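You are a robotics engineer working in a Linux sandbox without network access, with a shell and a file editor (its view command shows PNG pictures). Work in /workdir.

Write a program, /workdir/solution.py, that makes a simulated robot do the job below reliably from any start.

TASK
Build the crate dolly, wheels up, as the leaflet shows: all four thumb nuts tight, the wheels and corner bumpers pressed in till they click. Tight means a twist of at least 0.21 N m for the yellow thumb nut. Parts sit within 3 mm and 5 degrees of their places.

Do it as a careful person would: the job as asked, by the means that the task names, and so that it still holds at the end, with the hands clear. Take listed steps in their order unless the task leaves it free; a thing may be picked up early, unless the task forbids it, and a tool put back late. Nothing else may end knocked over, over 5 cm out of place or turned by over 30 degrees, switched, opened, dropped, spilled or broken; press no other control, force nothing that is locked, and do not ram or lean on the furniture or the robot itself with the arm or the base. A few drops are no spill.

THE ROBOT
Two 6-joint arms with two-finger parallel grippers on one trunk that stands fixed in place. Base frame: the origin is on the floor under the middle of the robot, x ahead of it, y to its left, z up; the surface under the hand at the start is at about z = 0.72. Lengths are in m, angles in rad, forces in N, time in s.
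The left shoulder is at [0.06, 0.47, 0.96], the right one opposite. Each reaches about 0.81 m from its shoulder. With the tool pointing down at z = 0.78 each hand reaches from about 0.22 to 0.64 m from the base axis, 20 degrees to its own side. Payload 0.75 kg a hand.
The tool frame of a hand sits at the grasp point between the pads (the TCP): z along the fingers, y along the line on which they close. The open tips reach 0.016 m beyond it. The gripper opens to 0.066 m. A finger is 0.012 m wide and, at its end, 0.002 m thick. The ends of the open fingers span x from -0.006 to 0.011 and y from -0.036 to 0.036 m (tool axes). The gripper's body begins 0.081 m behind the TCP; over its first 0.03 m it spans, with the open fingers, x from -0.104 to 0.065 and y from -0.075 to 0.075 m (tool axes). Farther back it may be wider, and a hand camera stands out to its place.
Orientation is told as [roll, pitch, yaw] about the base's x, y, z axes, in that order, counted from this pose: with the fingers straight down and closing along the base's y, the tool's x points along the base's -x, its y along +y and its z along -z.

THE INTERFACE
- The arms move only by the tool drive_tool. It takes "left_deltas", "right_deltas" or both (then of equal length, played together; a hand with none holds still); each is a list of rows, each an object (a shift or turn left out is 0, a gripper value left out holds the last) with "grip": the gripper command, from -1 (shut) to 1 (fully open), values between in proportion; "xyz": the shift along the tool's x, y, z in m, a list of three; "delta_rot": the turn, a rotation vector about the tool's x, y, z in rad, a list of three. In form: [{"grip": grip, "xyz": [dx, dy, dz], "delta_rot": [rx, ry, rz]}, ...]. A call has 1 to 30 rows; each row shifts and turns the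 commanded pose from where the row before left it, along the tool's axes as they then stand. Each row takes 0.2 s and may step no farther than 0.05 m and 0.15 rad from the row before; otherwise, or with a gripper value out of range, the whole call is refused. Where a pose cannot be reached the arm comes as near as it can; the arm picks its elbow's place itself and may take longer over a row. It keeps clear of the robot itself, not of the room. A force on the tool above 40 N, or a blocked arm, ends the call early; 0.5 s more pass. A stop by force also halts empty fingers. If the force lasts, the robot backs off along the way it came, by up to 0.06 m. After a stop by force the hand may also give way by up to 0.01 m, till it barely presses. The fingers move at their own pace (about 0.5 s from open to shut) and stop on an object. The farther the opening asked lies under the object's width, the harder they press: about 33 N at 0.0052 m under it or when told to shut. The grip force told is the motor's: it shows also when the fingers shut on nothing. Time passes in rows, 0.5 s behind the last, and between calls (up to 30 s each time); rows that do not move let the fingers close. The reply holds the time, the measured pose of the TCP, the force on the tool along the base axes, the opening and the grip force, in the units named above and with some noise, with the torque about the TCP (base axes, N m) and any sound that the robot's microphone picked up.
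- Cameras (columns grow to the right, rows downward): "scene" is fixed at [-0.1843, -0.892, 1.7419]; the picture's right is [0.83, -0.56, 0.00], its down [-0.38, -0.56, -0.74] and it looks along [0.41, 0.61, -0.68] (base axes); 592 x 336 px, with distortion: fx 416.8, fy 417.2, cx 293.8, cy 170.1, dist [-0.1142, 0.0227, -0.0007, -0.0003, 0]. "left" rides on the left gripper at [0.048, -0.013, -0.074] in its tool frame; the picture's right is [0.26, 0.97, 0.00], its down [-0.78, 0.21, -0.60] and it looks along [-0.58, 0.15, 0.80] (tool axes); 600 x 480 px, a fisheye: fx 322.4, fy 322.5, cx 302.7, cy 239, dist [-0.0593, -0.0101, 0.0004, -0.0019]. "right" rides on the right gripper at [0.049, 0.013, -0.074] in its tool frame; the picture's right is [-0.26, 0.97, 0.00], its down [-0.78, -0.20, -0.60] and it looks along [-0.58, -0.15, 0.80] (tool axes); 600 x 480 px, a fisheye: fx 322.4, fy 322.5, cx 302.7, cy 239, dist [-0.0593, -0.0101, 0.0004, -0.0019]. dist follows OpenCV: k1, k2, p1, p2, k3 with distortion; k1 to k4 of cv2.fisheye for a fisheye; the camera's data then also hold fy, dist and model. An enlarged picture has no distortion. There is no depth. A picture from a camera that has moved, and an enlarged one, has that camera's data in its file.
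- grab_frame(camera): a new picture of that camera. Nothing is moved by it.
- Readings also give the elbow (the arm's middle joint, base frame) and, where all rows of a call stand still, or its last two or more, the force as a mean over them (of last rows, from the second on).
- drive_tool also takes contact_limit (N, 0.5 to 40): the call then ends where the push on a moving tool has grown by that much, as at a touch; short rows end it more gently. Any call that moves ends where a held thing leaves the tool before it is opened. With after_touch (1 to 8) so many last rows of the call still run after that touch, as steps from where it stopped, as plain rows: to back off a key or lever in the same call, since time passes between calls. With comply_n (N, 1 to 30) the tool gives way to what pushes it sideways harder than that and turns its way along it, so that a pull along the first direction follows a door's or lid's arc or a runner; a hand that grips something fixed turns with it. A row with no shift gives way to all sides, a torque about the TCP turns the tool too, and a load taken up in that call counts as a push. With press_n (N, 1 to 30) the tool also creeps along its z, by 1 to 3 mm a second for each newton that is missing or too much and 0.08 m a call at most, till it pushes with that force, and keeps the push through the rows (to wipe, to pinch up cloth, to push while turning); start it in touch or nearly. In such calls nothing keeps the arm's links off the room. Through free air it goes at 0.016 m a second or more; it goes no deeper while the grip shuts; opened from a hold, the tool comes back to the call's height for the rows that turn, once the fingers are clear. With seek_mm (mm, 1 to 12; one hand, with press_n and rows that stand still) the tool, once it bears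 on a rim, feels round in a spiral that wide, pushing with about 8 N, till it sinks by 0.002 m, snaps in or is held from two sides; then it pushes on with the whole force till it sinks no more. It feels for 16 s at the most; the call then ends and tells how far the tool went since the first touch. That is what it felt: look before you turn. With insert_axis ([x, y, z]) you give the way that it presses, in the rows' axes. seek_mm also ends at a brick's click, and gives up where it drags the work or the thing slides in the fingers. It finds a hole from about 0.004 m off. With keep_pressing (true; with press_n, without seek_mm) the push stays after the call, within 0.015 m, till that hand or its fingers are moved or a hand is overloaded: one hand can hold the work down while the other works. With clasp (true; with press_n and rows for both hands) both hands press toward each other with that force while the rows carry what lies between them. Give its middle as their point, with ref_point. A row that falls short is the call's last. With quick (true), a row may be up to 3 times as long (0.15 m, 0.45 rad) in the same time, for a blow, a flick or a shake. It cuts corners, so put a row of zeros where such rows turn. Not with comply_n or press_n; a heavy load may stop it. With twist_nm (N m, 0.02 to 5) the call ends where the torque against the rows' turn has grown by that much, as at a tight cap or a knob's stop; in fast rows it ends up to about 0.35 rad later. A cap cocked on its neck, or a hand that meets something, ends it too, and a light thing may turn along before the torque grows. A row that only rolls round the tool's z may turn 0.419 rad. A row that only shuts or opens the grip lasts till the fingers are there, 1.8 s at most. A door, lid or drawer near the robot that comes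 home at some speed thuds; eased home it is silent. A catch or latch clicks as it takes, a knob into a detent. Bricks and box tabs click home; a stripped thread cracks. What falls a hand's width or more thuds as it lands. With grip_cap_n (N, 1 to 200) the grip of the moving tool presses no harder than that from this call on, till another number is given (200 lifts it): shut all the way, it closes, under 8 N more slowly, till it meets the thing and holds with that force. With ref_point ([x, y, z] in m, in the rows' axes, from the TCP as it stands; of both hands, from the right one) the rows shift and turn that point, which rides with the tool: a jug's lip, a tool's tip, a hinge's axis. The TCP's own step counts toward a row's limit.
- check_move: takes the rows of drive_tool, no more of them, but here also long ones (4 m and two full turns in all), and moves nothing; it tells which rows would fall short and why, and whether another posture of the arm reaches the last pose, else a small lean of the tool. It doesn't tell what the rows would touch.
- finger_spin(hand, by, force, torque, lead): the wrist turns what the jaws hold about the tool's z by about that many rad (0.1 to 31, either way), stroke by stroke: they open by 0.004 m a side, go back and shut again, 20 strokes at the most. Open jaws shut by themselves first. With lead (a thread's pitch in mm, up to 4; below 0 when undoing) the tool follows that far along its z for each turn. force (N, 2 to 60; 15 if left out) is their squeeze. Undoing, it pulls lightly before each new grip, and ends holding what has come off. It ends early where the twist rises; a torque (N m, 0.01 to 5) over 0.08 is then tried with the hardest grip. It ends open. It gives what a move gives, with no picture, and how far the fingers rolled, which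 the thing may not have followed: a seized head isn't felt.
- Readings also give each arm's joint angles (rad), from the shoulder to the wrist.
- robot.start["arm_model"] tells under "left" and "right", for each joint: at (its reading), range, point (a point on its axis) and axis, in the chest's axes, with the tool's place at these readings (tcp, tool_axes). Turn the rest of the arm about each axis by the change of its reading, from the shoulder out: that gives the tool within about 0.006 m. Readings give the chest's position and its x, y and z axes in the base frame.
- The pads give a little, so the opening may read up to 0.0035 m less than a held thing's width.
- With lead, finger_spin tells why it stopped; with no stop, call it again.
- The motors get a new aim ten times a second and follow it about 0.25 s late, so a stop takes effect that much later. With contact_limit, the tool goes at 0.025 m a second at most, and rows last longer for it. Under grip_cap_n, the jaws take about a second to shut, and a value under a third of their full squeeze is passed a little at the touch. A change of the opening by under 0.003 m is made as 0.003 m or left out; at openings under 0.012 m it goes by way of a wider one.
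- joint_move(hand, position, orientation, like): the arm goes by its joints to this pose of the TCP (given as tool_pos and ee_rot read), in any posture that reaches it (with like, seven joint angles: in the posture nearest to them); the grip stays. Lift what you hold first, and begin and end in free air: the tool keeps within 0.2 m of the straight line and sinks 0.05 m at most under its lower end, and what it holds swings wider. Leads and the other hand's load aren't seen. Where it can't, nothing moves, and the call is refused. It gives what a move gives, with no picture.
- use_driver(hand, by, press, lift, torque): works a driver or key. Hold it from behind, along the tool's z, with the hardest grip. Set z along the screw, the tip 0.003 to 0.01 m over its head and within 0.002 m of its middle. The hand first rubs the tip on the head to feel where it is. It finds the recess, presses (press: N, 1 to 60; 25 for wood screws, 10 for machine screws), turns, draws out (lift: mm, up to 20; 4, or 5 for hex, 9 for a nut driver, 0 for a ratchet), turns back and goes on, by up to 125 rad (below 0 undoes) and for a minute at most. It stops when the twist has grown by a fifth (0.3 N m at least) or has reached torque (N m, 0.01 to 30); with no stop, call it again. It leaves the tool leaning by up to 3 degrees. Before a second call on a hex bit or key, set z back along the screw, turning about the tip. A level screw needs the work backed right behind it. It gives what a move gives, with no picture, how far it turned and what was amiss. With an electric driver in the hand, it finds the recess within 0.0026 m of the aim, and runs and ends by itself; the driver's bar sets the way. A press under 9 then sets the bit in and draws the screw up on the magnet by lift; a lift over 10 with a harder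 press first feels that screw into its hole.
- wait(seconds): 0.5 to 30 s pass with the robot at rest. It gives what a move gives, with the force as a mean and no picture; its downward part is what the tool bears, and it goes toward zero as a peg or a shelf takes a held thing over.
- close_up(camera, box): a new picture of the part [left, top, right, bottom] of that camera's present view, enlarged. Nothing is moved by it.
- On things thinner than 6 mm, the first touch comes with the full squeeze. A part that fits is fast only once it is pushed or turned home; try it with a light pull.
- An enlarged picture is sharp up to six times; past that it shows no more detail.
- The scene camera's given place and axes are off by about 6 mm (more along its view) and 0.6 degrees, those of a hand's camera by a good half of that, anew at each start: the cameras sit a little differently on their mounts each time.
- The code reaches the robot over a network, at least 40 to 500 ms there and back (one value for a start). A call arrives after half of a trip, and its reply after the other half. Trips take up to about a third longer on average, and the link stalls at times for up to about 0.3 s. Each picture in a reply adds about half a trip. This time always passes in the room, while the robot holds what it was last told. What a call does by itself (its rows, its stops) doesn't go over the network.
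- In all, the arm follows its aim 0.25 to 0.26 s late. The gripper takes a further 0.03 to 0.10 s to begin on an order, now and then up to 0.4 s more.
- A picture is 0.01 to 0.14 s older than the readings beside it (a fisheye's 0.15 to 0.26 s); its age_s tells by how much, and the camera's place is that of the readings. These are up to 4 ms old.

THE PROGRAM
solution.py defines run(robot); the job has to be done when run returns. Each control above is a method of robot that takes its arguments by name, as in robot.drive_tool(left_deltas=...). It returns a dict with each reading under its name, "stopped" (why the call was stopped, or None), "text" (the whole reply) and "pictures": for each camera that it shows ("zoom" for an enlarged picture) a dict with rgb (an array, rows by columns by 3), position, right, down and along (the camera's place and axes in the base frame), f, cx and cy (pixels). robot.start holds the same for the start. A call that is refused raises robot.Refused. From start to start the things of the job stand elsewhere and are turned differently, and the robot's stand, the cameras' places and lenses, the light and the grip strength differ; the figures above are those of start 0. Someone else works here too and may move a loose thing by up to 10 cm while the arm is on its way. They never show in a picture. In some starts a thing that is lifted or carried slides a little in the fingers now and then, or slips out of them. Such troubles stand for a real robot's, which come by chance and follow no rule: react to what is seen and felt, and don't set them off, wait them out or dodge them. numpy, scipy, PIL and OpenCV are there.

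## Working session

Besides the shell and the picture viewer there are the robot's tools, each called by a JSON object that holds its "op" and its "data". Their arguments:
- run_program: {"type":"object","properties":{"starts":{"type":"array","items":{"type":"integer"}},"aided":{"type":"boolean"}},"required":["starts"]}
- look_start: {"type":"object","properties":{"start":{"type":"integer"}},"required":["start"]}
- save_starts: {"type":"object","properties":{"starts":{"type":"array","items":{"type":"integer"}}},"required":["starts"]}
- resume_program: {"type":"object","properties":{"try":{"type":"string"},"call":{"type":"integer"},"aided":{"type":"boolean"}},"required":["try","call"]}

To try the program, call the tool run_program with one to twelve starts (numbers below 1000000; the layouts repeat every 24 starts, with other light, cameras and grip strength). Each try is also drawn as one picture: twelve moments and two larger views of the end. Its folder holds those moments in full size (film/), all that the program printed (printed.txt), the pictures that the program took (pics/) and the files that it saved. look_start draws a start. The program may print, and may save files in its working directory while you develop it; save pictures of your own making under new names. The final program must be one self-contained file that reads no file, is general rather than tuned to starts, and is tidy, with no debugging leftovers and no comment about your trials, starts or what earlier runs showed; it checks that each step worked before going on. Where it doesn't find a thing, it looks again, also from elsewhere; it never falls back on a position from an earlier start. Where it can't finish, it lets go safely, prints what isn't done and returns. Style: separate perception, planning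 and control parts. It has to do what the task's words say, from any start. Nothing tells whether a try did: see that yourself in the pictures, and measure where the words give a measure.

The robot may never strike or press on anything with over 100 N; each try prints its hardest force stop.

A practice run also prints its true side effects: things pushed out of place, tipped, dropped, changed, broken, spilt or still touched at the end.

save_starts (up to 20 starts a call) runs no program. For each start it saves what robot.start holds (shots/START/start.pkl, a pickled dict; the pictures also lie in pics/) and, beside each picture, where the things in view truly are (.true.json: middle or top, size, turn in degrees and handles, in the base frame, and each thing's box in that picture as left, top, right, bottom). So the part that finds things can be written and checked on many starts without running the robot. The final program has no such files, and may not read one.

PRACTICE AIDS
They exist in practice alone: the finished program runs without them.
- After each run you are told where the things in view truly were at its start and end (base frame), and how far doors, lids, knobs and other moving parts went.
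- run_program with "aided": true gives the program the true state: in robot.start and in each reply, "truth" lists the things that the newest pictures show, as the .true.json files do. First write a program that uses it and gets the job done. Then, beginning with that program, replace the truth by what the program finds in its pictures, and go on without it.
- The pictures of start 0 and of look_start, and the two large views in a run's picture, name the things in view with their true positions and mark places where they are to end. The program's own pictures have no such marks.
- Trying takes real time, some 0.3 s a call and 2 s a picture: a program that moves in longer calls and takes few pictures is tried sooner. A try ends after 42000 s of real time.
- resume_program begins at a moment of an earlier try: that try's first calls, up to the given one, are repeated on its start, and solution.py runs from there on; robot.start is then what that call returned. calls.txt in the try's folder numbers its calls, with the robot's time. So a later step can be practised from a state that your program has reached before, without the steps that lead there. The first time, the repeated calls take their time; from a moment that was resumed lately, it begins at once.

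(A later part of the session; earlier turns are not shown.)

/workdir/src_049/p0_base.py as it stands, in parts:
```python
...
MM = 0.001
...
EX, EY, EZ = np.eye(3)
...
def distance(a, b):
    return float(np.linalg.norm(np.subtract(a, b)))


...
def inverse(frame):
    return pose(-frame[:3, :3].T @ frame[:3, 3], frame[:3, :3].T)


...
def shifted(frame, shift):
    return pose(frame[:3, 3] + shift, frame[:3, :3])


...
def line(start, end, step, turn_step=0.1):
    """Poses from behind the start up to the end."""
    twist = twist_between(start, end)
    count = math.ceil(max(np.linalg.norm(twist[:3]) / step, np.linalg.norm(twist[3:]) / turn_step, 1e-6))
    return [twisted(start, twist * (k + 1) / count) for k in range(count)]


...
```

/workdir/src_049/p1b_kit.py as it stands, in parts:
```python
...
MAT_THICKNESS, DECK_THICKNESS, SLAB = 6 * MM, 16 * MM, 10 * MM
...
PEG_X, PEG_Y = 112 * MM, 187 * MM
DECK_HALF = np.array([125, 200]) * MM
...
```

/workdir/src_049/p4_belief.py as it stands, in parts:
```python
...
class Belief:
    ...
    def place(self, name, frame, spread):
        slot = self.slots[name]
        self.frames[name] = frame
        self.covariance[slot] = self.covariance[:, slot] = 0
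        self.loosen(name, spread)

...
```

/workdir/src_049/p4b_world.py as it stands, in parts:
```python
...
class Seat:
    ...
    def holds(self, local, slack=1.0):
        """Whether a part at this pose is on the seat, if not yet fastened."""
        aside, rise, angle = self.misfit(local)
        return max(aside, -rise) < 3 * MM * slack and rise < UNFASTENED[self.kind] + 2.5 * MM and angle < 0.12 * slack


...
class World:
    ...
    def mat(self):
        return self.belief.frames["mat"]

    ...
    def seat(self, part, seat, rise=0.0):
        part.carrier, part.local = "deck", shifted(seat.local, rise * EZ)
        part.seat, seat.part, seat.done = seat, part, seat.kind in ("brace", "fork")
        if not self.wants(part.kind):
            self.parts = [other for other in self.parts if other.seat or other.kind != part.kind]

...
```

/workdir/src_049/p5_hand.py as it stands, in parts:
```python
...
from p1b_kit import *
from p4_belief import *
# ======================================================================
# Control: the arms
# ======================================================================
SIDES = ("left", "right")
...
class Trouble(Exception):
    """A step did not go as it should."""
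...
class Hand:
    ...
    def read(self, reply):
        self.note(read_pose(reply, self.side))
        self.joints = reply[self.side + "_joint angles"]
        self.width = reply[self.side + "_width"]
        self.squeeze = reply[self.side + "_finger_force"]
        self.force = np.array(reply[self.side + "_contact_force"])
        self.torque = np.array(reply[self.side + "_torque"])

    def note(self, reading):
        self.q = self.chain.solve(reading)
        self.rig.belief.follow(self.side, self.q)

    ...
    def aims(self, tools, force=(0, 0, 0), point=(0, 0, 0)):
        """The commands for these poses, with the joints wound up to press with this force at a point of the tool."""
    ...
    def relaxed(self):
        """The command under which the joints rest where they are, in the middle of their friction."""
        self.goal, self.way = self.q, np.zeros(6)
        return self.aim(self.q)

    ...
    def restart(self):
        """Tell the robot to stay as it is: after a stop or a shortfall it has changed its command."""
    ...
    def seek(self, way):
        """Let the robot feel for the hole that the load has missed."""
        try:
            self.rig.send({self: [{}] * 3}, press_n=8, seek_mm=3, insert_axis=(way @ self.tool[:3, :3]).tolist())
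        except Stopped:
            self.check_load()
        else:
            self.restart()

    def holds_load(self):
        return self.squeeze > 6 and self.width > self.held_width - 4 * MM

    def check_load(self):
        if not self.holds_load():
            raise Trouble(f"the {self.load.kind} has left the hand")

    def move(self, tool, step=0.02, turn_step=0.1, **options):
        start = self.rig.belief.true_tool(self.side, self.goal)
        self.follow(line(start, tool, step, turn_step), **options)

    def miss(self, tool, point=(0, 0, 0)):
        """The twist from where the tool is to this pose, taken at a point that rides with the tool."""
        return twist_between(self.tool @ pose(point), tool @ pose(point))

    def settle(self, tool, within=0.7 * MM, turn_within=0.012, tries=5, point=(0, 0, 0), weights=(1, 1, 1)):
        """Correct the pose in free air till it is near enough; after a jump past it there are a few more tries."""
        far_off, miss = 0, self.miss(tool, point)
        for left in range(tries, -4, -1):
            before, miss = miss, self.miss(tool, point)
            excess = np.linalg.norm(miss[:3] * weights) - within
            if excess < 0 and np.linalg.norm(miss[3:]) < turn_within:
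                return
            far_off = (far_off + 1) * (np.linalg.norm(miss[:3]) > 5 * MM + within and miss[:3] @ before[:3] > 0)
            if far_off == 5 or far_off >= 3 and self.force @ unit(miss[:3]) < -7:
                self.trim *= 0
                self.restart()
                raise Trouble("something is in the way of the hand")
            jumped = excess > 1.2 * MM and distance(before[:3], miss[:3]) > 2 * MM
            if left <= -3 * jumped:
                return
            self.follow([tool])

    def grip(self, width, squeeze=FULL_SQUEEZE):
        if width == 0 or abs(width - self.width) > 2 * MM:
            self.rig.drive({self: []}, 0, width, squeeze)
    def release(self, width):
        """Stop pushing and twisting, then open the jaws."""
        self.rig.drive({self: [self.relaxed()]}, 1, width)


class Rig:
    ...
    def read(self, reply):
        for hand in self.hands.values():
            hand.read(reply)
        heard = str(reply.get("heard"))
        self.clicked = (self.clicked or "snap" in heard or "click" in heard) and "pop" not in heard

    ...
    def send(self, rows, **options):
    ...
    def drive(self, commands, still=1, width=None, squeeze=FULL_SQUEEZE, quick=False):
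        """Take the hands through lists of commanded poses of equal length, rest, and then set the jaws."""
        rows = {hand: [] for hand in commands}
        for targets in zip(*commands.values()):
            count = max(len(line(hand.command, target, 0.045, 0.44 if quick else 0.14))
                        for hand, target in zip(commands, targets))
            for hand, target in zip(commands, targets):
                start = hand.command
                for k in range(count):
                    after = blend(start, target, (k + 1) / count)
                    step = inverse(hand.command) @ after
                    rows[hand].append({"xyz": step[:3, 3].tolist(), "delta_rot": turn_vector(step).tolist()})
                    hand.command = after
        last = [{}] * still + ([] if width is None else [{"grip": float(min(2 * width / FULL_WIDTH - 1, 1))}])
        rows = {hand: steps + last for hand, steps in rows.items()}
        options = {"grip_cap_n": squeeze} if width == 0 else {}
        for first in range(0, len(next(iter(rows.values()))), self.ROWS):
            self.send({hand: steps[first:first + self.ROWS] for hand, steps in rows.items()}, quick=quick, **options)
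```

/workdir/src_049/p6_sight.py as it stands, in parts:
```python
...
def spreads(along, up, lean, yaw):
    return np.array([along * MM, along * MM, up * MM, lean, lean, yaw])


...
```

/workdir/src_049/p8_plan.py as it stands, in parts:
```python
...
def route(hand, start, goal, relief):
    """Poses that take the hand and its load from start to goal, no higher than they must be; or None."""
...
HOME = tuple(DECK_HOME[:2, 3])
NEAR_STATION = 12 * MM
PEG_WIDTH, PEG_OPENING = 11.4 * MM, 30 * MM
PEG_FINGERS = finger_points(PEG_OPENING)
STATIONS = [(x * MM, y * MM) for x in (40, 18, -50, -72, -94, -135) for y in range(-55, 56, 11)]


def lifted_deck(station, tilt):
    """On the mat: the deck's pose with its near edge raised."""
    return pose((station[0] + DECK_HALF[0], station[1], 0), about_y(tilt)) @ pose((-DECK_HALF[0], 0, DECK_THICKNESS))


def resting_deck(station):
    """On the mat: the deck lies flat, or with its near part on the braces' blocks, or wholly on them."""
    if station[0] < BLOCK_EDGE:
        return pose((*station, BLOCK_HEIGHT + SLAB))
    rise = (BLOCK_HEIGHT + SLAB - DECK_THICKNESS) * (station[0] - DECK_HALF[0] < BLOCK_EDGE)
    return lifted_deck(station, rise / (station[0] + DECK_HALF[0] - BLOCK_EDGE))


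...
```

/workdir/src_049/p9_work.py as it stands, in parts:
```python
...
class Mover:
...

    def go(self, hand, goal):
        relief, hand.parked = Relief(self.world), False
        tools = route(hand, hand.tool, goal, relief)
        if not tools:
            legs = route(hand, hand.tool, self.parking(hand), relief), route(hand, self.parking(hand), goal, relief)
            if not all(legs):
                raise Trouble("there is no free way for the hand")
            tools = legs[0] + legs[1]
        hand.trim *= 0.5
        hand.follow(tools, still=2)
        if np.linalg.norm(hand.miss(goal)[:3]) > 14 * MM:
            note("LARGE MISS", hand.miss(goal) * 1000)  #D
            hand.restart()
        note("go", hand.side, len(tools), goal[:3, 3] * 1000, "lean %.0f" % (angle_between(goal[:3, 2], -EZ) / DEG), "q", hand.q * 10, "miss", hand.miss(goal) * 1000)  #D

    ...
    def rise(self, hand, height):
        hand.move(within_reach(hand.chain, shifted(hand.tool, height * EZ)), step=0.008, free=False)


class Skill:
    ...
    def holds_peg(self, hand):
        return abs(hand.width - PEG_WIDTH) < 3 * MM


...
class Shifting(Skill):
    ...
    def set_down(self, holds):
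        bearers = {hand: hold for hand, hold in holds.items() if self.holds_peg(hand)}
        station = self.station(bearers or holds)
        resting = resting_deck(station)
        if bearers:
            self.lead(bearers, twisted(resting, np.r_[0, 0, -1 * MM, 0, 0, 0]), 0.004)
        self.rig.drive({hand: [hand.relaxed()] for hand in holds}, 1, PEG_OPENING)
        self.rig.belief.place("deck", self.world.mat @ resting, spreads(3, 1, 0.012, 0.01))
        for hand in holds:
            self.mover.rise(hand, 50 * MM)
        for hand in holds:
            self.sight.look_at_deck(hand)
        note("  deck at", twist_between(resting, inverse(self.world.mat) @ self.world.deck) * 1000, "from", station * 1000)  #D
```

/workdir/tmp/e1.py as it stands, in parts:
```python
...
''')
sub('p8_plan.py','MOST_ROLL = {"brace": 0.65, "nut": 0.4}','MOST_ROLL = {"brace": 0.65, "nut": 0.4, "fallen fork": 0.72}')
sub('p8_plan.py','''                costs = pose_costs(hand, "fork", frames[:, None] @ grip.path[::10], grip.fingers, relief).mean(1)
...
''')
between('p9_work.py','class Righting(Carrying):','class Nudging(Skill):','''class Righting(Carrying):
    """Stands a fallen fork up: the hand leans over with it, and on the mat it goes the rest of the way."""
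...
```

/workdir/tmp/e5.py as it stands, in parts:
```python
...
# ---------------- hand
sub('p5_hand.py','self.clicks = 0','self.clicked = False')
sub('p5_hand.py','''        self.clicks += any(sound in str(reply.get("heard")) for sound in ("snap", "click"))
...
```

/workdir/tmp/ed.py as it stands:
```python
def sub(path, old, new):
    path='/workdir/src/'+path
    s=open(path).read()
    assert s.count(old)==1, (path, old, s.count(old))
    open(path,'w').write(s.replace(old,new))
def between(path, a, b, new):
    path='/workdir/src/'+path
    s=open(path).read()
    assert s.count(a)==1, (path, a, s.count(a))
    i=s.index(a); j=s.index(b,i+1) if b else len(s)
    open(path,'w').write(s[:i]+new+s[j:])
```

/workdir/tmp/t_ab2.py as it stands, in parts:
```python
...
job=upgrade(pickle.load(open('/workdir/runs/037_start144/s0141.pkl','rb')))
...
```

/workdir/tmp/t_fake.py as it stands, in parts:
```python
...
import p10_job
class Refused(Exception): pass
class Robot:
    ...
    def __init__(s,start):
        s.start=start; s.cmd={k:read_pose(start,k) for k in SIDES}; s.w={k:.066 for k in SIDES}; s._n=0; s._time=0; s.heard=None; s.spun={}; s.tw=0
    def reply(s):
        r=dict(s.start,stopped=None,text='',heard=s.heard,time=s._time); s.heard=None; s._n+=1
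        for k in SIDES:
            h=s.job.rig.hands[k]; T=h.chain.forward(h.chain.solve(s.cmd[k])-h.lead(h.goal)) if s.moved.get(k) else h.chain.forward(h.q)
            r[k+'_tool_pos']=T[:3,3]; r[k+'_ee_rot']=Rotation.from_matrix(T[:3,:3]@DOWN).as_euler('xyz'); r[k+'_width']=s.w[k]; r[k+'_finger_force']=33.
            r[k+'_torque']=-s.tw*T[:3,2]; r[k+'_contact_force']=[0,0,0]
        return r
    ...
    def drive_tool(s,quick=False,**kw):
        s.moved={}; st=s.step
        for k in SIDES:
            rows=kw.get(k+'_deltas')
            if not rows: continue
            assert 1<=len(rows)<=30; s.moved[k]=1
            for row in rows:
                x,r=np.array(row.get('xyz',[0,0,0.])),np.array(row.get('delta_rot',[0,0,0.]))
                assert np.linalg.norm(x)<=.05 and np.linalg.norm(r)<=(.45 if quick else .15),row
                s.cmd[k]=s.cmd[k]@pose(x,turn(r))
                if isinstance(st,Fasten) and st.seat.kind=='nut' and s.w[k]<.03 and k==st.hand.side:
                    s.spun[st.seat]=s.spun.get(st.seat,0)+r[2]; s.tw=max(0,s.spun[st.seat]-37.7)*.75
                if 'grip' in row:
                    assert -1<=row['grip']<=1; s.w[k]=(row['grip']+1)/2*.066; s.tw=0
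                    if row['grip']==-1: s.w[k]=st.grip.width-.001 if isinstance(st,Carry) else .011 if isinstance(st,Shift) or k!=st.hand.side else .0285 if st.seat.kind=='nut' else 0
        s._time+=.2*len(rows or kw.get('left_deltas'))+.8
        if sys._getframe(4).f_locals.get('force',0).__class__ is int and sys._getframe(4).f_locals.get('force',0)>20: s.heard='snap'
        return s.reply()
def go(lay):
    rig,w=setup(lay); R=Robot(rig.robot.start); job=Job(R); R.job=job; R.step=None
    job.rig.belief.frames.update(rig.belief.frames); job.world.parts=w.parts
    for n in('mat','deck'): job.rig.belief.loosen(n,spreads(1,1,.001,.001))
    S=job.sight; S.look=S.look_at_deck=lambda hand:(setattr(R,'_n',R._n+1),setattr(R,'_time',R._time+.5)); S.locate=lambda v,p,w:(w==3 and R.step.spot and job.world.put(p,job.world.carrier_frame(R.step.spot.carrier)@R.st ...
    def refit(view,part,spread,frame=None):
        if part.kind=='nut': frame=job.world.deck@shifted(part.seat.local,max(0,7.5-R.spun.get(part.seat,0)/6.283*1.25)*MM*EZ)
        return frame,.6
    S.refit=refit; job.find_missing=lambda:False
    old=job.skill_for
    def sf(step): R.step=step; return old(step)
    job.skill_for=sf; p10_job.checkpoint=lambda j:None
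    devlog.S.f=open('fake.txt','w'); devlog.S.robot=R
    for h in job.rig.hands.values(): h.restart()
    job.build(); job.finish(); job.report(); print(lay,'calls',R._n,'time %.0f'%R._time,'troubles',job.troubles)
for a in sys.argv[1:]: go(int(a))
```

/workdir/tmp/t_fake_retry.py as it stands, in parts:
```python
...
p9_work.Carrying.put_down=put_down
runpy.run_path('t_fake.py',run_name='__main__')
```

```bash
cd /workdir/tmp; cat > e2.py <<'E'
from ed import *
sub('p5_hand.py','from p4_belief import *\n','from p4_belief import *\nfrom contextlib import suppress\n')
sub('p5_hand.py','''    def holds_load(self):
        return self.squeeze > 6 and self.width > self.held_width - 4 * MM
''','''    def squeezes(self, least_width):
        return self.squeeze > 6 and self.width > least_width

    def holds_load(self):
        return self.squeezes(self.held_width - 4 * MM)
''')
sub('p5_hand.py','''        """Stop pushing and twisting, then open the jaws."""
        self.rig.drive({self: [self.relaxed()]}, 1, width)
''','''        self.rig.release([self], width)
''')
sub('p5_hand.py','''            self.send({hand: steps[first:first + self.ROWS] for hand, steps in rows.items()}, quick=quick, **options)
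''','''            self.send({hand: steps[first:first + self.ROWS] for hand, steps in rows.items()}, quick=quick, **options)

    def release(self, hands, width):
        """Stop pushing and twisting, then open the jaws; anew if the robot breaks that off."""
        for _ in range(3):
            with suppress(Stopped):
                self.drive({hand: [hand.relaxed()] for hand in hands}, 1, width)
                return
        raise Trouble("the jaws do not open")
''')
sub('p9_work.py','''    def go(self, hand, goal):
        relief, hand.parked''','''    def go(self, hand, goal):
        """Take the hand to a pose; first it lets go of anything that a broken-off step has left in its jaws."""
        if hand.squeezes(1.5 * MM) and not hand.load:
            note("STILL SHUT", hand.width * 1000)  #D
            hand.release(hand.width + 15 * MM)
            self.rise(hand, 35 * MM)
        relief, hand.parked''')
between('p9_work.py','''        except Stopped:
            self.rig.belief.frames["deck"] = world.mat @ lifted_deck(self.station(holds), self.TILT)
''','''        self.rig.belief.place("deck", self.world.mat @ resting, spreads(3, 1, 0.012, 0.01))''','''        except Stopped:
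            if distance(self.station(holds), step.station) > 2 * NEAR_STATION:
                raise
        finally:
            self.set_down(holds)

    def bearers(self, holds):
        return {hand: hold for hand, hold in holds.items() if self.holds_peg(hand)}

    def station(self, holds):
        """Where the deck is on the mat, by the hands that hold it."""
        decks = [inverse(self.world.mat) @ hand.tool @ inverse(hold)
                 for hand, hold in (self.bearers(holds) or holds).items()]
        return np.mean(decks, axis=0)[:2, 3]

    def tilt(self, holds):
        """How far the deck is tilted up from the mat, by the height of the hands that hold it."""
        return np.mean([((inverse(self.world.mat) @ hand.tool - hold)[2, 3] - DECK_THICKNESS) / (DECK_HALF[0] + PEG_X)
                        for hand, hold in (self.bearers(holds) or holds).items()])

    def lead(self, holds, local, step):
        frames = line(self.world.deck, self.world.mat @ local, step, 0.012)
        self.rig.belief.frames["deck"] = frames[-1]
        try:
            self.rig.drive({hand: hand.aims([frame @ hold for frame in frames]) for hand, hold in holds.items()})
        except Trouble:
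            self.rig.belief.frames["deck"] = self.world.mat @ lifted_deck(self.station(holds), self.tilt(holds))
            raise
        note("  lead", self.station(holds) * 1000, [(hand.miss(frames[-1] @ hold) * 1000, hand.force) for hand, hold in holds.items()])  #D

    def lower(self, holds):
        """Lower the deck with the hands that still have their pegs; anew if that is broken off."""
        for _ in range(3):
            with suppress(Trouble):
                if self.bearers(holds):
                    self.lead(self.bearers(holds), shifted(resting_deck(self.station(holds)), -1 * MM * EZ), 0.004)
                return

    def set_down(self, holds):
        station = self.station(holds)  #D
        resting = resting_deck(self.station(holds))
        self.lower(holds)
        self.rig.release(holds, PEG_OPENING)
''')
E
python3 e2.py; sed -n '/^class Shifting/,$p' ../src/p9_work.py; grep -n "def twisted" -A8 ../src/p0_base.py; grep -n "def shifted" -A4 ../src/p0_base.py; grep -n "def line" -A8 ../src/p0_base.py
python3 - <<'E'
s=open('t_fake.py').read()
s=s.replace("r[k+'_finger_force']=33.","r[k+'_finger_force']=33.*s.shut[k]").replace("s.spun={};","s.spun={}; s.shut={k:0 for k in SIDES}; s.stop=None;")
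s=s.replace("stopped=None,text","stopped=s.stop,text").replace("s.heard=None; s._n+=1","s.heard=s.stop=None; s._n+=1")
s=s.replace("s.w[k]=(row['grip']+1)/2*.066;","s.w[k]=(row['grip']+1)/2*.066; s.shut[k]=row['grip']==-1;")
s=s.replace("        s.moved={}; st=s.step\n","""        s.moved={}; st=s.step
        if RATE and (isinstance(st,Shift) or isinstance(st,Fasten) and st.seat.kind=='nut') and any(s.shut.values()) and RNG.random()<(RATE if isinstance(st,Shift) else RATE/25):
            ks=[k for k in SIDES if k+'_deltas' in kw]; n=RNG.integers(1,max(2,len(kw[ks[0]+'_deltas'])))
            kw=dict(kw,**{k+'_deltas':kw[k+'_deltas'][:n] for k in ks}); s.stop='stop in %s'%sys._getframe(3).f_code.co_name+'/'+sys._getframe(4).f_code.co_name
            k=RNG.choice(ks)
            if isinstance(st,Shift) and s.shut[k] and RNG.random()<.5: s.w[k]=0; s.stop+=' slip'
            STOPS.append(s.stop)
""")
s=s.replace("class Refused","import os,collections\nRATE=float(os.environ.get('RATE',0)); RNG=np.random.default_rng(int(os.environ.get('SEED',0))); STOPS=[]\nclass Refused",1)
s=s.replace("    for h in job.rig.hands.values(): h.restart()\n","""    import p9_work,p8_plan
    def rt(hand,*a):
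        assert hand.load or not (R.shut[hand.side] and R.w[hand.side]>.002),'TRAVELS SHUT'
        return p8_plan.route(hand,*a)
    p9_work.route=rt
    rel=job.rig.release
    def rl(hands,width):
        if isinstance(hands,dict) and job.shifting.bearers(hands):
            sh=job.shifting; T=job.world.mat@resting_deck(sh.station(hands)); print('   release heights',[round((h.tool-T@hold)[2,3]*1000,1) for h,hold in sh.bearers(hands).items()])
        rel(hands,width)
    job.rig.release=rl
    for h in job.rig.hands.values(): h.restart()
""")
s=s.replace("'troubles',job.troubles)","'troubles',job.troubles,'home',np.subtract(job.planner.station,HOME)*1000,dict(collections.Counter(STOPS))); STOPS.clear()")
open('t_fake.py','w').write(s)
E
(timeout 100 python3 t_fake.py 1 10 > f1.txt 2>&1; RATE=.3 SEED=1 timeout 100 python3 t_fake.py 5 10 >> f1.txt 2>&1 ) & RATE=.35 SEED=2 timeout 150 python3 t_fake.py 1 3 8 21 > f2.txt 2>&1; wait; grep -v "tightened" f1.txt f2.txt | sed 's/np.float64//g' | cut -c1-520
```

```text
class Shifting(Skill):
    """Moves the deck with both hands by its near pegs, with that edge raised over the blocks."""

    TILT, ASKEW = 0.11, 2.2 * MM

    def run(self, step):
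        """The move that takes the deck home is made anew if it leaves a corner out of place."""
        pegs = np.array([(sx * PEG_X, sy * PEG_Y, 0) for sx, sy in CORNERS])
        for _ in range(3):
            self.shift(step)
            misses = carry(self.world.deck, pegs) - carry(self.world.mat @ DECK_HOME, pegs)
            if step.station != HOME or np.linalg.norm(misses[:, :2], axis=1).max() < self.ASKEW:
                return

    def shift(self, step):
        world, hands = self.world, list(self.rig.hands.values())
        for hand in hands:
            self.mover.park(hand)
        for hand in hands:
            self.reach_peg(hand, step.pitch)
        self.rig.drive({hand: [] for hand in hands}, 0, 0)
        note("  pegs", [hand.width * 1000 for hand in hands])  #D
        holds = {hand: inverse(world.deck) @ hand.tool for hand in hands}
        start = self.station(holds)
        try:
            if not all(map(self.holds_peg, hands)):
                raise Trouble("the fingers did not close on the pegs")
            self.lead(holds, lifted_deck(start, self.TILT), 0.004)
            self.lead(holds, lifted_deck(step.station, self.TILT), 0.006)
            self.lead(holds, lifted_deck(2 * np.array(step.station) - self.station(holds), self.TILT), 0.002)
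        except Stopped:
            if distance(self.station(holds), step.station) > 2 * NEAR_STATION:
                raise
        finally:
            self.set_down(holds)

    def bearers(self, holds):
        return {hand: hold for hand, hold in holds.items() if self.holds_peg(hand)}

    def station(self, holds):
        """Where the deck is on the mat, by the hands that hold it."""
        decks = [inverse(self.world.mat) @ hand.tool @ inverse(hold)
                 for hand, hold in (self.bearers(holds) or holds).items()]
        return np.mean(decks, axis=0)[:2, 3]

    def tilt(self, holds):
        """How far the deck is tilted up from the mat, by the height of the hands that hold it."""
        return np.mean([((inverse(self.world.mat) @ hand.tool - hold)[2, 3] - DECK_THICKNESS) / (DECK_HALF[0] + PEG_X)
                        for hand, hold in (self.bearers(holds) or holds).items()])

    def lead(self, holds, local, step):
        frames = line(self.world.deck, self.world.mat @ local, step, 0.012)
        self.rig.belief.frames["deck"] = frames[-1]
        try:
            self.rig.drive({hand: hand.aims([frame @ hold for frame in frames]) for hand, hold in holds.items()})
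        except Trouble:
            self.rig.belief.frames["deck"] = self.world.mat @ lifted_deck(self.station(holds), self.tilt(holds))
            raise
        note("  lead", self.station(holds) * 1000, [(hand.miss(frames[-1] @ hold) * 1000, hand.force) for hand, hold in holds.items()])  #D

    def lower(self, holds):
        """Lower the deck with the hands that still have their pegs; anew if that is broken off."""
        for _ in range(3):
            with suppress(Trouble):
                if self.bearers(holds):
                    self.lead(self.bearers(holds), shifted(resting_deck(self.station(holds)), -1 * MM * EZ), 0.004)
                return

    def set_down(self, holds):
        station = self.station(holds)  #D
        resting = resting_deck(self.station(holds))
        self.lower(holds)
        self.rig.release(holds, PEG_OPENING)
        self.rig.belief.place("deck", self.world.mat @ resting, spreads(3, 1, 0.012, 0.01))
        for hand in holds:
            self.mover.rise(hand, 50 * MM)
        for hand in holds:
            self.sight.look_at_deck(hand)
        note("  deck at", twist_between(resting, inverse(self.world.mat) @ self.world.deck) * 1000, "from", station * 1000)  #D
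62:def twisted(frame, twist, pivot=None):
63-    """The frame turned by twist[3:] about the pivot, then shifted by twist[:3]."""
64-    pivot = frame[:3, 3] if pivot is None else pivot
65-    spin = turn(twist[3:])
66-    return pose(pivot + spin @ (frame[:3, 3] - pivot) + twist[:3], spin @ frame[:3, :3])
67-
68-
69-def twist_between(start, end):
70-    return np.r_[end[:3, 3] - start[:3, 3], turn_vector(end[:3, :3] @ start[:3, :3].T)]
58:def shifted(frame, shift):
59-    return pose(frame[:3, 3] + shift, frame[:3, :3])
60-
61-
62-def twisted(frame, twist, pivot=None):
77:def line(start, end, step, turn_step=0.1):
78-    """Poses from behind the start up to the end."""
79-    twist = twist_between(start, end)
80-    count = math.ceil(max(np.linalg.norm(twist[:3]) / step, np.linalg.norm(twist[3:]) / turn_step, 1e-6))
81-    return [twisted(start, twist * (k + 1) / count) for k in range(count)]
82-
83-
84-def angle_between(a, b):
85-    return math.atan2(np.linalg.norm(np.cross(a, b)), np.dot(a, b))
f1.txt:   release heights [(-1.0), (-1.0)]
f1.txt:   release heights [(-1.0), (-1.0)]
f1.txt:The dolly is built.
f1.txt:1 calls 981 time 1660 troubles [] home [-0. -0.] {}
f1.txt:   release heights [(-1.0), (-1.0)]
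f1.txt:   release heights [(-1.0), (-1.0)]
f1.txt:   release heights [(-1.0), (-1.0)]
f1.txt:   release heights [(-1.0), (-1.0)]
f1.txt:The dolly is built.
f1.txt:10 calls 1074 time 1829 troubles [] home [0. 0.] {}
f1.txt:   release heights [(-1.0)]
f1.txt:   release heights [(-1.0), (-1.0)]
f1.txt:   release heights [(-1.0)]
f1.txt:   release heights [(-1.0)]
f1.txt:Traceback (most recent call last):
f1.txt:  File "/workdir/tmp/t_fake.py", line 73, in <module>
f1.txt:    for a in sys.argv[1:]: go(int(a))
f1.txt:                           ~~^^^^^^^^
f1.txt:  File "/workdir/tmp/t_fake.py", line 72, in go
f1.txt:    job.build(); job.finish(); job.report(); print(lay,'calls',R._n,'time %.0f'%R._time,'troubles',job.troubles,'home',np.subtract(job.planner.station,HOME)*1000,dict(collections.Counter(STOPS))); STOPS.clear()
f1.txt:    ~~~~~~~~~^^
f1.txt:  File "/workdir/src/p10_job.py", line 113, in build
f1.txt:    self.reconsider()
f1.txt:    ~~~~~~~~~~~~~~~^^
f1.txt:  File "/workdir/src/p10_job.py", line 140, in reconsider
f1.txt:    self.scout.survey()
f1.txt:    ~~~~~~~~~~~~~~~~~^^
f1.txt:  File "/workdir/src/p10_job.py", line 39, in survey
f1.txt:    self.view(point)
f1.txt:    ~~~~~~~~~^^^^^^^
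f1.txt:  File "/workdir/src/p10_job.py", line 32, in view
f1.txt:    return self.sight.scan(self.sight.look(hand), kinds, point if thorough else None)
f1.txt:           ~~~~~~~~~~~~~~~^^^^^^^^^^^^^^^^^^^^^^^^^^^^^^^^^^^^^^^^^^^^^^^^^^^^^^^^^^^
f1.txt:  File "/workdir/src/p6_sight.py", line 523, in scan
f1.txt:    for point, score, frame in self.sightings(view, kind, focus):
f1.txt:                               ~~~~~~~~~~~~~~^^^^^^^^^^^^^^^^^^^
f1.txt:  File "/workdir/src/p6_sight.py", line 498, in sightings
f1.txt:    for point in self.patches(view, kind):
f1.txt:                 ~~~~~~~~~~~~^^^^^^^^^^^^
f1.txt:  File "/workdir/src/p6_sight.py", line 364, in patches
f1.txt:    grid, _, contrast = self.from_above(view, kind)
f1.txt:                        ~~~~~~~~~~~~~~~^^^^^^^^^^^^
f1.txt:  File "/workdir/src/p6_sight.py", line 353, in from_above
f1.txt:    middle = np.clip(view.eye[:2], TABLE_LOW, TABLE_HIGH)
f1.txt:                     ^^^^^^^^
f1.txt:AttributeError: 'tuple' object has no attribute 'eye'
f2.txt:   release heights [(-1.0)]
f2.txt:   release heights [(-1.0)]
f2.txt:   release heights [(-1.0)]
f2.txt:   release heights [(-1.0)]
f2.txt:Traceback (most recent call last):
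f2.txt:  File "/workdir/tmp/t_fake.py", line 73, in <module>
f2.txt:    for a in sys.argv[1:]: go(int(a))
f2.txt:                           ~~^^^^^^^^
f2.txt:  File "/workdir/tmp/t_fake.py", line 72, in go
f2.txt:    job.build(); job.finish(); job.report(); print(lay,'calls',R._n,'time %.0f'%R._time,'troubles',job.troubles,'home',np.subtract(job.planner.station,HOME)*1000,dict(collections.Counter(STOPS))); STOPS.clear()
f2.txt:    ~~~~~~~~~^^
f2.txt:  File "/workdir/src/p10_job.py", line 103, in build
f2.txt:    if self.tidy_up() or self.regain_bearings() or self.find_missing():
f2.txt:                         ~~~~~~~~~~~~~~~~~~~~^^
f2.txt:  File "/workdir/src/p10_job.py", line 174, in regain_bearings
f2.txt:    self.scout.survey()
f2.txt:    ~~~~~~~~~~~~~~~~~^^
f2.txt:  File "/workdir/src/p10_job.py", line 39, in survey
f2.txt:    self.view(point)
f2.txt:    ~~~~~~~~~^^^^^^^
f2.txt:  File "/workdir/src/p10_job.py", line 32, in view
f2.txt:    return self.sight.scan(self.sight.look(hand), kinds, point if thorough else None)
f2.txt:           ~~~~~~~~~~~~~~~^^^^^^^^^^^^^^^^^^^^^^^^^^^^^^^^^^^^^^^^^^^^^^^^^^^^^^^^^^^
f2.txt:  File "/workdir/src/p6_sight.py", line 519, in scan
f2.txt:    self.recheck(view, part)
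f2.txt:    ~~~~~~~~~~~~^^^^^^^^^^^^
f2.txt:  File "/workdir/src/p6_sight.py", line 445, in recheck
f2.txt:    if distance(frame[:3, 3], view.eye) > 0.8 * self.RANGE or not (view.shows_deck or view.shows_mat):
f2.txt:                              ^^^^^^^^
f2.txt:AttributeError: 'tuple' object has no attribute 'eye'
```

```bash
cd /workdir/tmp; cat > e3.py <<'E'
from ed import *
between('p9_work.py','''    def lower(self, holds):
''','''        self.rig.release(holds, PEG_OPENING)''','''    def set_down(self, holds):
        """Lower the deck and let go of it; if a hand loses its peg, the other goes on alone."""
        station = self.station(holds)  #D
        resting = resting_deck(self.station(holds))
        for count in (2, 1):
            if len(self.bearers(holds)) == count:
                with suppress(Trouble):
                    self.lead(self.bearers(holds), shifted(resting, -1 * MM * EZ), 0.004)
''')
E
python3 e3.py; sed -i 's/    S.refit=refit; job.find_missing=lambda:False/    S.refit=refit; job.find_missing=lambda:False; S.scan=lambda *a:[]; S.start_afresh=lambda:None; job.reconsider=job.planner.relent/' t_fake.py
(timeout 100 python3 t_fake.py 10 > f1.txt 2>&1; RATE=.2 SEED=1 timeout 100 python3 t_fake.py 5 10 >> f1.txt 2>&1 ) & RATE=.22 SEED=2 timeout 150 python3 t_fake.py 1 3 21 > f2.txt 2>&1; wait; grep -hv "tightened" f1.txt f2.txt | sed 's/np.float64//g' | uniq -c | cut -c1-720
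```

```text
      4    release heights [(-1.0), (-1.0)]
      1 The dolly is built.
      1 10 calls 1074 time 1829 troubles [] home [0. 0.] {}
      1    release heights [(-1.0)]
      1    release heights [(-1.0), (-1.0)]
      2    release heights [(-1.0)]
      6    release heights [(-1.0), (-1.0)]
      3    release heights [(-1.0)]
      2    release heights [(-1.0), (-1.0)]
      1    release heights [(-1.0)]
      1    release heights [(-1.0), (-1.0)]
      1 Not done: far left wheel, far left bumper, far right nut, far right wheel, far right bumper, near left wheel, near left bumper, near right wheel, near right bumper
      1 Setback (1 x): stop in follow/tighten.
      1 Setback (3 x): stop in lead/shift slip.
      1 Setback (3 x): stop in lead/shift.
      1 5 calls 1089 time 1835 troubles ['stop in follow/tighten', 'stop in lead/shift slip', 'stop in lead/shift slip', 'stop in lead/shift', 'stop in lead/shift slip', 'stop in lead/shift', 'stop in lead/shift'] home [-174.6  -22. ] {'stop in lead/shift slip': 5, 'stop in release/rl': 1, 'stop in follow/tighten': 1, 'stop in lead/set_down slip': 4, 'stop in lead/shift': 4, 'stop in release/rl slip': 3, 'stop in lead/set_down': 1}
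      1    release heights [(-1.0), (-1.0)]
      1    release heights [(28.2), (13.4)]
      2    release heights [(-1.0), (-1.0)]
      1 The dolly is built.
      1 Setback (2 x): stop in follow/tighten.
      1 Setback (1 x): stop in follow/settle.
      1 Setback (1 x): stop in follow/go.
      1 10 calls 1123 time 1892 troubles ['stop in follow/tighten', 'stop in follow/tighten', 'stop in follow/settle', 'stop in follow/go'] home [  2.5 -11. ] {'stop in follow/tighten': 2, 'stop in lead/set_down': 1, 'stop in follow/settle': 1, 'stop in follow/go': 1, 'stop in lead/shift': 1, 'stop in release/rl': 1}
      1    release heights [(12.5), (12.5)]
      2    release heights [(-1.0), (-1.0)]
      1 The dolly is built.
      1 Setback (1 x): stop in follow/tighten.
      1 Setback (1 x): stop in grip/reach_peg.
      1 Setback (2 x): stop in follow/go.
      1 Setback (1 x): stop in follow/move.
      1 1 calls 1037 time 1733 troubles ['stop in follow/tighten', 'stop in grip/reach_peg', 'stop in follow/go', 'stop in follow/move', 'stop in follow/go'] home [-0. 11.] {'stop in release/rl': 2, 'stop in follow/tighten': 1, 'stop in lead/set_down': 1, 'stop in release/rl slip': 2, 'stop in grip/reach_peg': 1, 'stop in follow/go': 2, 'stop in follow/move': 1, 'stop in lead/shift': 1}
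      1    release heights [(-1.0), (-1.0)]
      1    release heights [(-1.0)]
      1    release heights [(-1.0), (-1.0)]
      1 The dolly is built.
      1 Setback (2 x): stop in follow/settle.
      1 Setback (1 x): stop in follow/run_home.
      1 Setback (1 x): stop in follow/go.
      1 Setback (1 x): stop in follow/move.
      1 Setback (1 x): stop in lead/shift slip.
      1 3 calls 1082 time 1798 troubles ['stop in follow/settle', 'stop in follow/run_home', 'stop in follow/go', 'stop in follow/move', 'stop in follow/settle', 'stop in lead/shift slip'] home [ 0. 11.] {'stop in follow/settle': 2, 'stop in follow/run_home': 1, 'stop in follow/go': 1, 'stop in follow/move': 1, 'stop in lead/shift slip': 1}
      1    release heights [(-1.0)]
      1    release heights [(-1.0), (-1.0)]
      1 The dolly is built.
      1 Setback (1 x): stop in follow/tighten.
      1 Setback (1 x): stop in follow/go slip.
      1 Setback (2 x): stop in follow/go.
      1 Setback (1 x): stop in follow/move.
      1 Setback (1 x): stop in follow/settle.
      1 21 calls 1100 time 1797 troubles ['stop in follow/tighten', 'stop in follow/go slip', 'stop in follow/go', 'stop in follow/move', 'stop in follow/go', 'stop in follow/settle'] home [ 0. 11.] {'stop in lead/shift slip': 1, 'stop in release/rl': 1, 'stop in follow/tighten': 1, 'stop in follow/go slip': 1, 'stop in follow/go': 2, 'stop in follow/move': 1, 'stop in follow/settle': 1}
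```

```bash
cd /workdir/tmp; cat > e4.py <<'E'
from ed import *
sub('p8_plan.py','''STATIONS = [(x * MM, y * MM) for x in (40, 18, -50, -72, -94, -135) for y in range(-55, 56, 11)]
''','''STATIONS = [(x * MM, y * MM) for x in (40, 18, -50, -72, -94, -135) for y in range(-55, 56, 11)
            if not 1 * MM < distance((x * MM, y * MM), HOME) < NEAR_STATION]
''')
E
python3 e4.py; (timeout 100 python3 t_fake.py 10 0 > f1.txt 2>&1) & RATE=.22 SEED=2 timeout 150 python3 t_fake.py 1 3 > f2.txt 2>&1; wait; grep -h "built\|Not done\|calls\|Error" f1.txt f2.txt | sed "s/troubles.*home/home/" | cut -c1-120; cd ..; rm -rf src_050; cp -r src src_050; python3 build.py final; python3 tmp/lint.py solution.py; awk 'length>120' solution.py | wc -l; cp solution.py tmp/final_050.py; diff tmp/final_049.py solution.py; python3 -c "
import solution as s; print(s.HOME in s.STATIONS, len(s.STATIONS))"; sed -n 1,30p solution.py
```

```text
The dolly is built.
10 calls 1074 time 1829 home [0. 0.] {}
The dolly is built.
0 calls 981 time 1630 home [-0.  0.] {}
The dolly is built.
1 calls 1037 time 1734 home [ 0. -0.] {'stop in release/rl': 2, 'stop in follow/tighten': 1, 'stop in lead/set_down': 1,
The dolly is built.
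3 calls 1082 time 1797 home': 1, 'stop in follow/go': 1, 'stop in follow/move': 1, 'stop in lead/shift slip': 1}
3511 lines
once: ['__len__', '__str__']
undefined: ['refusal']
attr never read: []
twice: []
0
1958c1958,1959
< STATIONS = [(x * MM, y * MM) for x in (40, 18, -50, -72, -94, -135) for y in range(-55, 56, 11)]
---
> STATIONS = [(x * MM, y * MM) for x in (40, 18, -50, -72, -94, -135) for y in range(-55, 56, 11)
>             if not 1 * MM < distance((x * MM, y * MM), HOME) < NEAR_STATION]
2573a2575,2577
>     def squeezes(self, least_width):
>         return self.squeeze > 6 and self.width > least_width
> 
2575c2579
<         return self.squeeze > 6 and self.width > self.held_width - 4 * MM
---
>         return self.squeezes(self.held_width - 4 * MM)
2612,2613c2616
<         """Stop pushing and twisting, then open the jaws."""
<         self.rig.drive({self: [self.relaxed()]}, 1, width)
---
>         self.rig.release([self], width)
2672a2676,2683
>     def release(self, hands, width):
>         """Stop pushing and twisting, then open the jaws; anew if the robot breaks that off."""
>         for _ in range(3):
>             with suppress(Stopped):
>                 self.drive({hand: [hand.relaxed()] for hand in hands}, 1, width)
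>                 return
>         raise Trouble("the jaws do not open")
> 
2692a2704,2707
>         """Take the hand to a pose; first it lets go of anything that a broken-off step has left in its jaws."""
>         if hand.squeezes(1.5 * MM) and not hand.load:
>             hand.release(hand.width + 15 * MM)
>             self.rise(hand, 35 * MM)
3245,3246c3260,3261
<             self.rig.belief.frames["deck"] = world.mat @ lifted_deck(self.station(holds), self.TILT)
<             raise
---
>             if distance(self.station(holds), step.station) > 2 * NEAR_STATION:
>                 raise
3249a3265,3267
>     def bearers(self, holds):
>         return {hand: hold for hand, hold in holds.items() if self.holds_peg(hand)}
> 
3252c3270,3271
<         decks = [inverse(self.world.mat) @ hand.tool @ inverse(hold) for hand, hold in holds.items()]
---
>         decks = [inverse(self.world.mat) @ hand.tool @ inverse(hold)
>                  for hand, hold in (self.bearers(holds) or holds).items()]
3254a3274,3278
>     def tilt(self, holds):
>         """How far the deck is tilted up from the mat, by the height of the hands that hold it."""
>         return np.mean([((inverse(self.world.mat) @ hand.tool - hold)[2, 3] - DECK_THICKNESS) / (DECK_HALF[0] + PEG_X)
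>                         for hand, hold in (self.bearers(holds) or holds).items()])
> 
3258c3282,3286
<         self.rig.drive({hand: hand.aims([frame @ hold for frame in frames]) for hand, hold in holds.items()})
---
>         try:
>             self.rig.drive({hand: hand.aims([frame @ hold for frame in frames]) for hand, hold in holds.items()})
>         except Trouble:
>             self.rig.belief.frames["deck"] = self.world.mat @ lifted_deck(self.station(holds), self.tilt(holds))
>             raise
3261,3266c3289,3295
<         bearers = {hand: hold for hand, hold in holds.items() if self.holds_peg(hand)}
<         station = self.station(bearers or holds)
<         resting = resting_deck(station)
<         if bearers:
<             self.lead(bearers, twisted(resting, np.r_[0, 0, -1 * MM, 0, 0, 0]), 0.004)
<         self.rig.drive({hand: [hand.relaxed()] for hand in holds}, 1, PEG_OPENING)
---
>         """Lower the deck and let go of it; if a hand loses its peg, the other goes on alone."""
>         resting = resting_deck(self.station(holds))
>         for count in (2, 1):
>             if len(self.bearers(holds)) == count:
>                 with suppress(Trouble):
>                     self.lead(self.bearers(holds), shifted(resting, -1 * MM * EZ), 0.004)
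>         self.rig.release(holds, PEG_OPENING)
True 64
"""Builds the crate dolly in the leaflet's order: braces, forks, thumb nuts, wheels, bumpers.

Perception fits the outlines of the mat, the deck and the parts to the hand cameras' pictures, which also
corrects the arms' readings. Planning chooses each step anew from what is known, and has the deck moved
nearer where a seat is out of reach. Control carries a step out and checks it by sight, feel or sound.
Poses are 4 x 4 matrices; lengths are in metres and angles in radians unless told otherwise.
"""
import math
from collections import Counter, namedtuple
from contextlib import contextmanager, suppress
from functools import cache
from itertools import combinations, permutations, product

import cv2
import numpy as np
from scipy.spatial import ConvexHull
from scipy.spatial.transform import Rotation

MM = 0.001
DEG = math.pi / 180
EX, EY, EZ = np.eye(3)


# ======================================================================
# Rigid motions
# ======================================================================

def unit(v):
    v = np.asarray(v, float)
    return v / np.maximum(np.linalg.norm(v, axis=-1, keepdims=True), 1e-12)
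```

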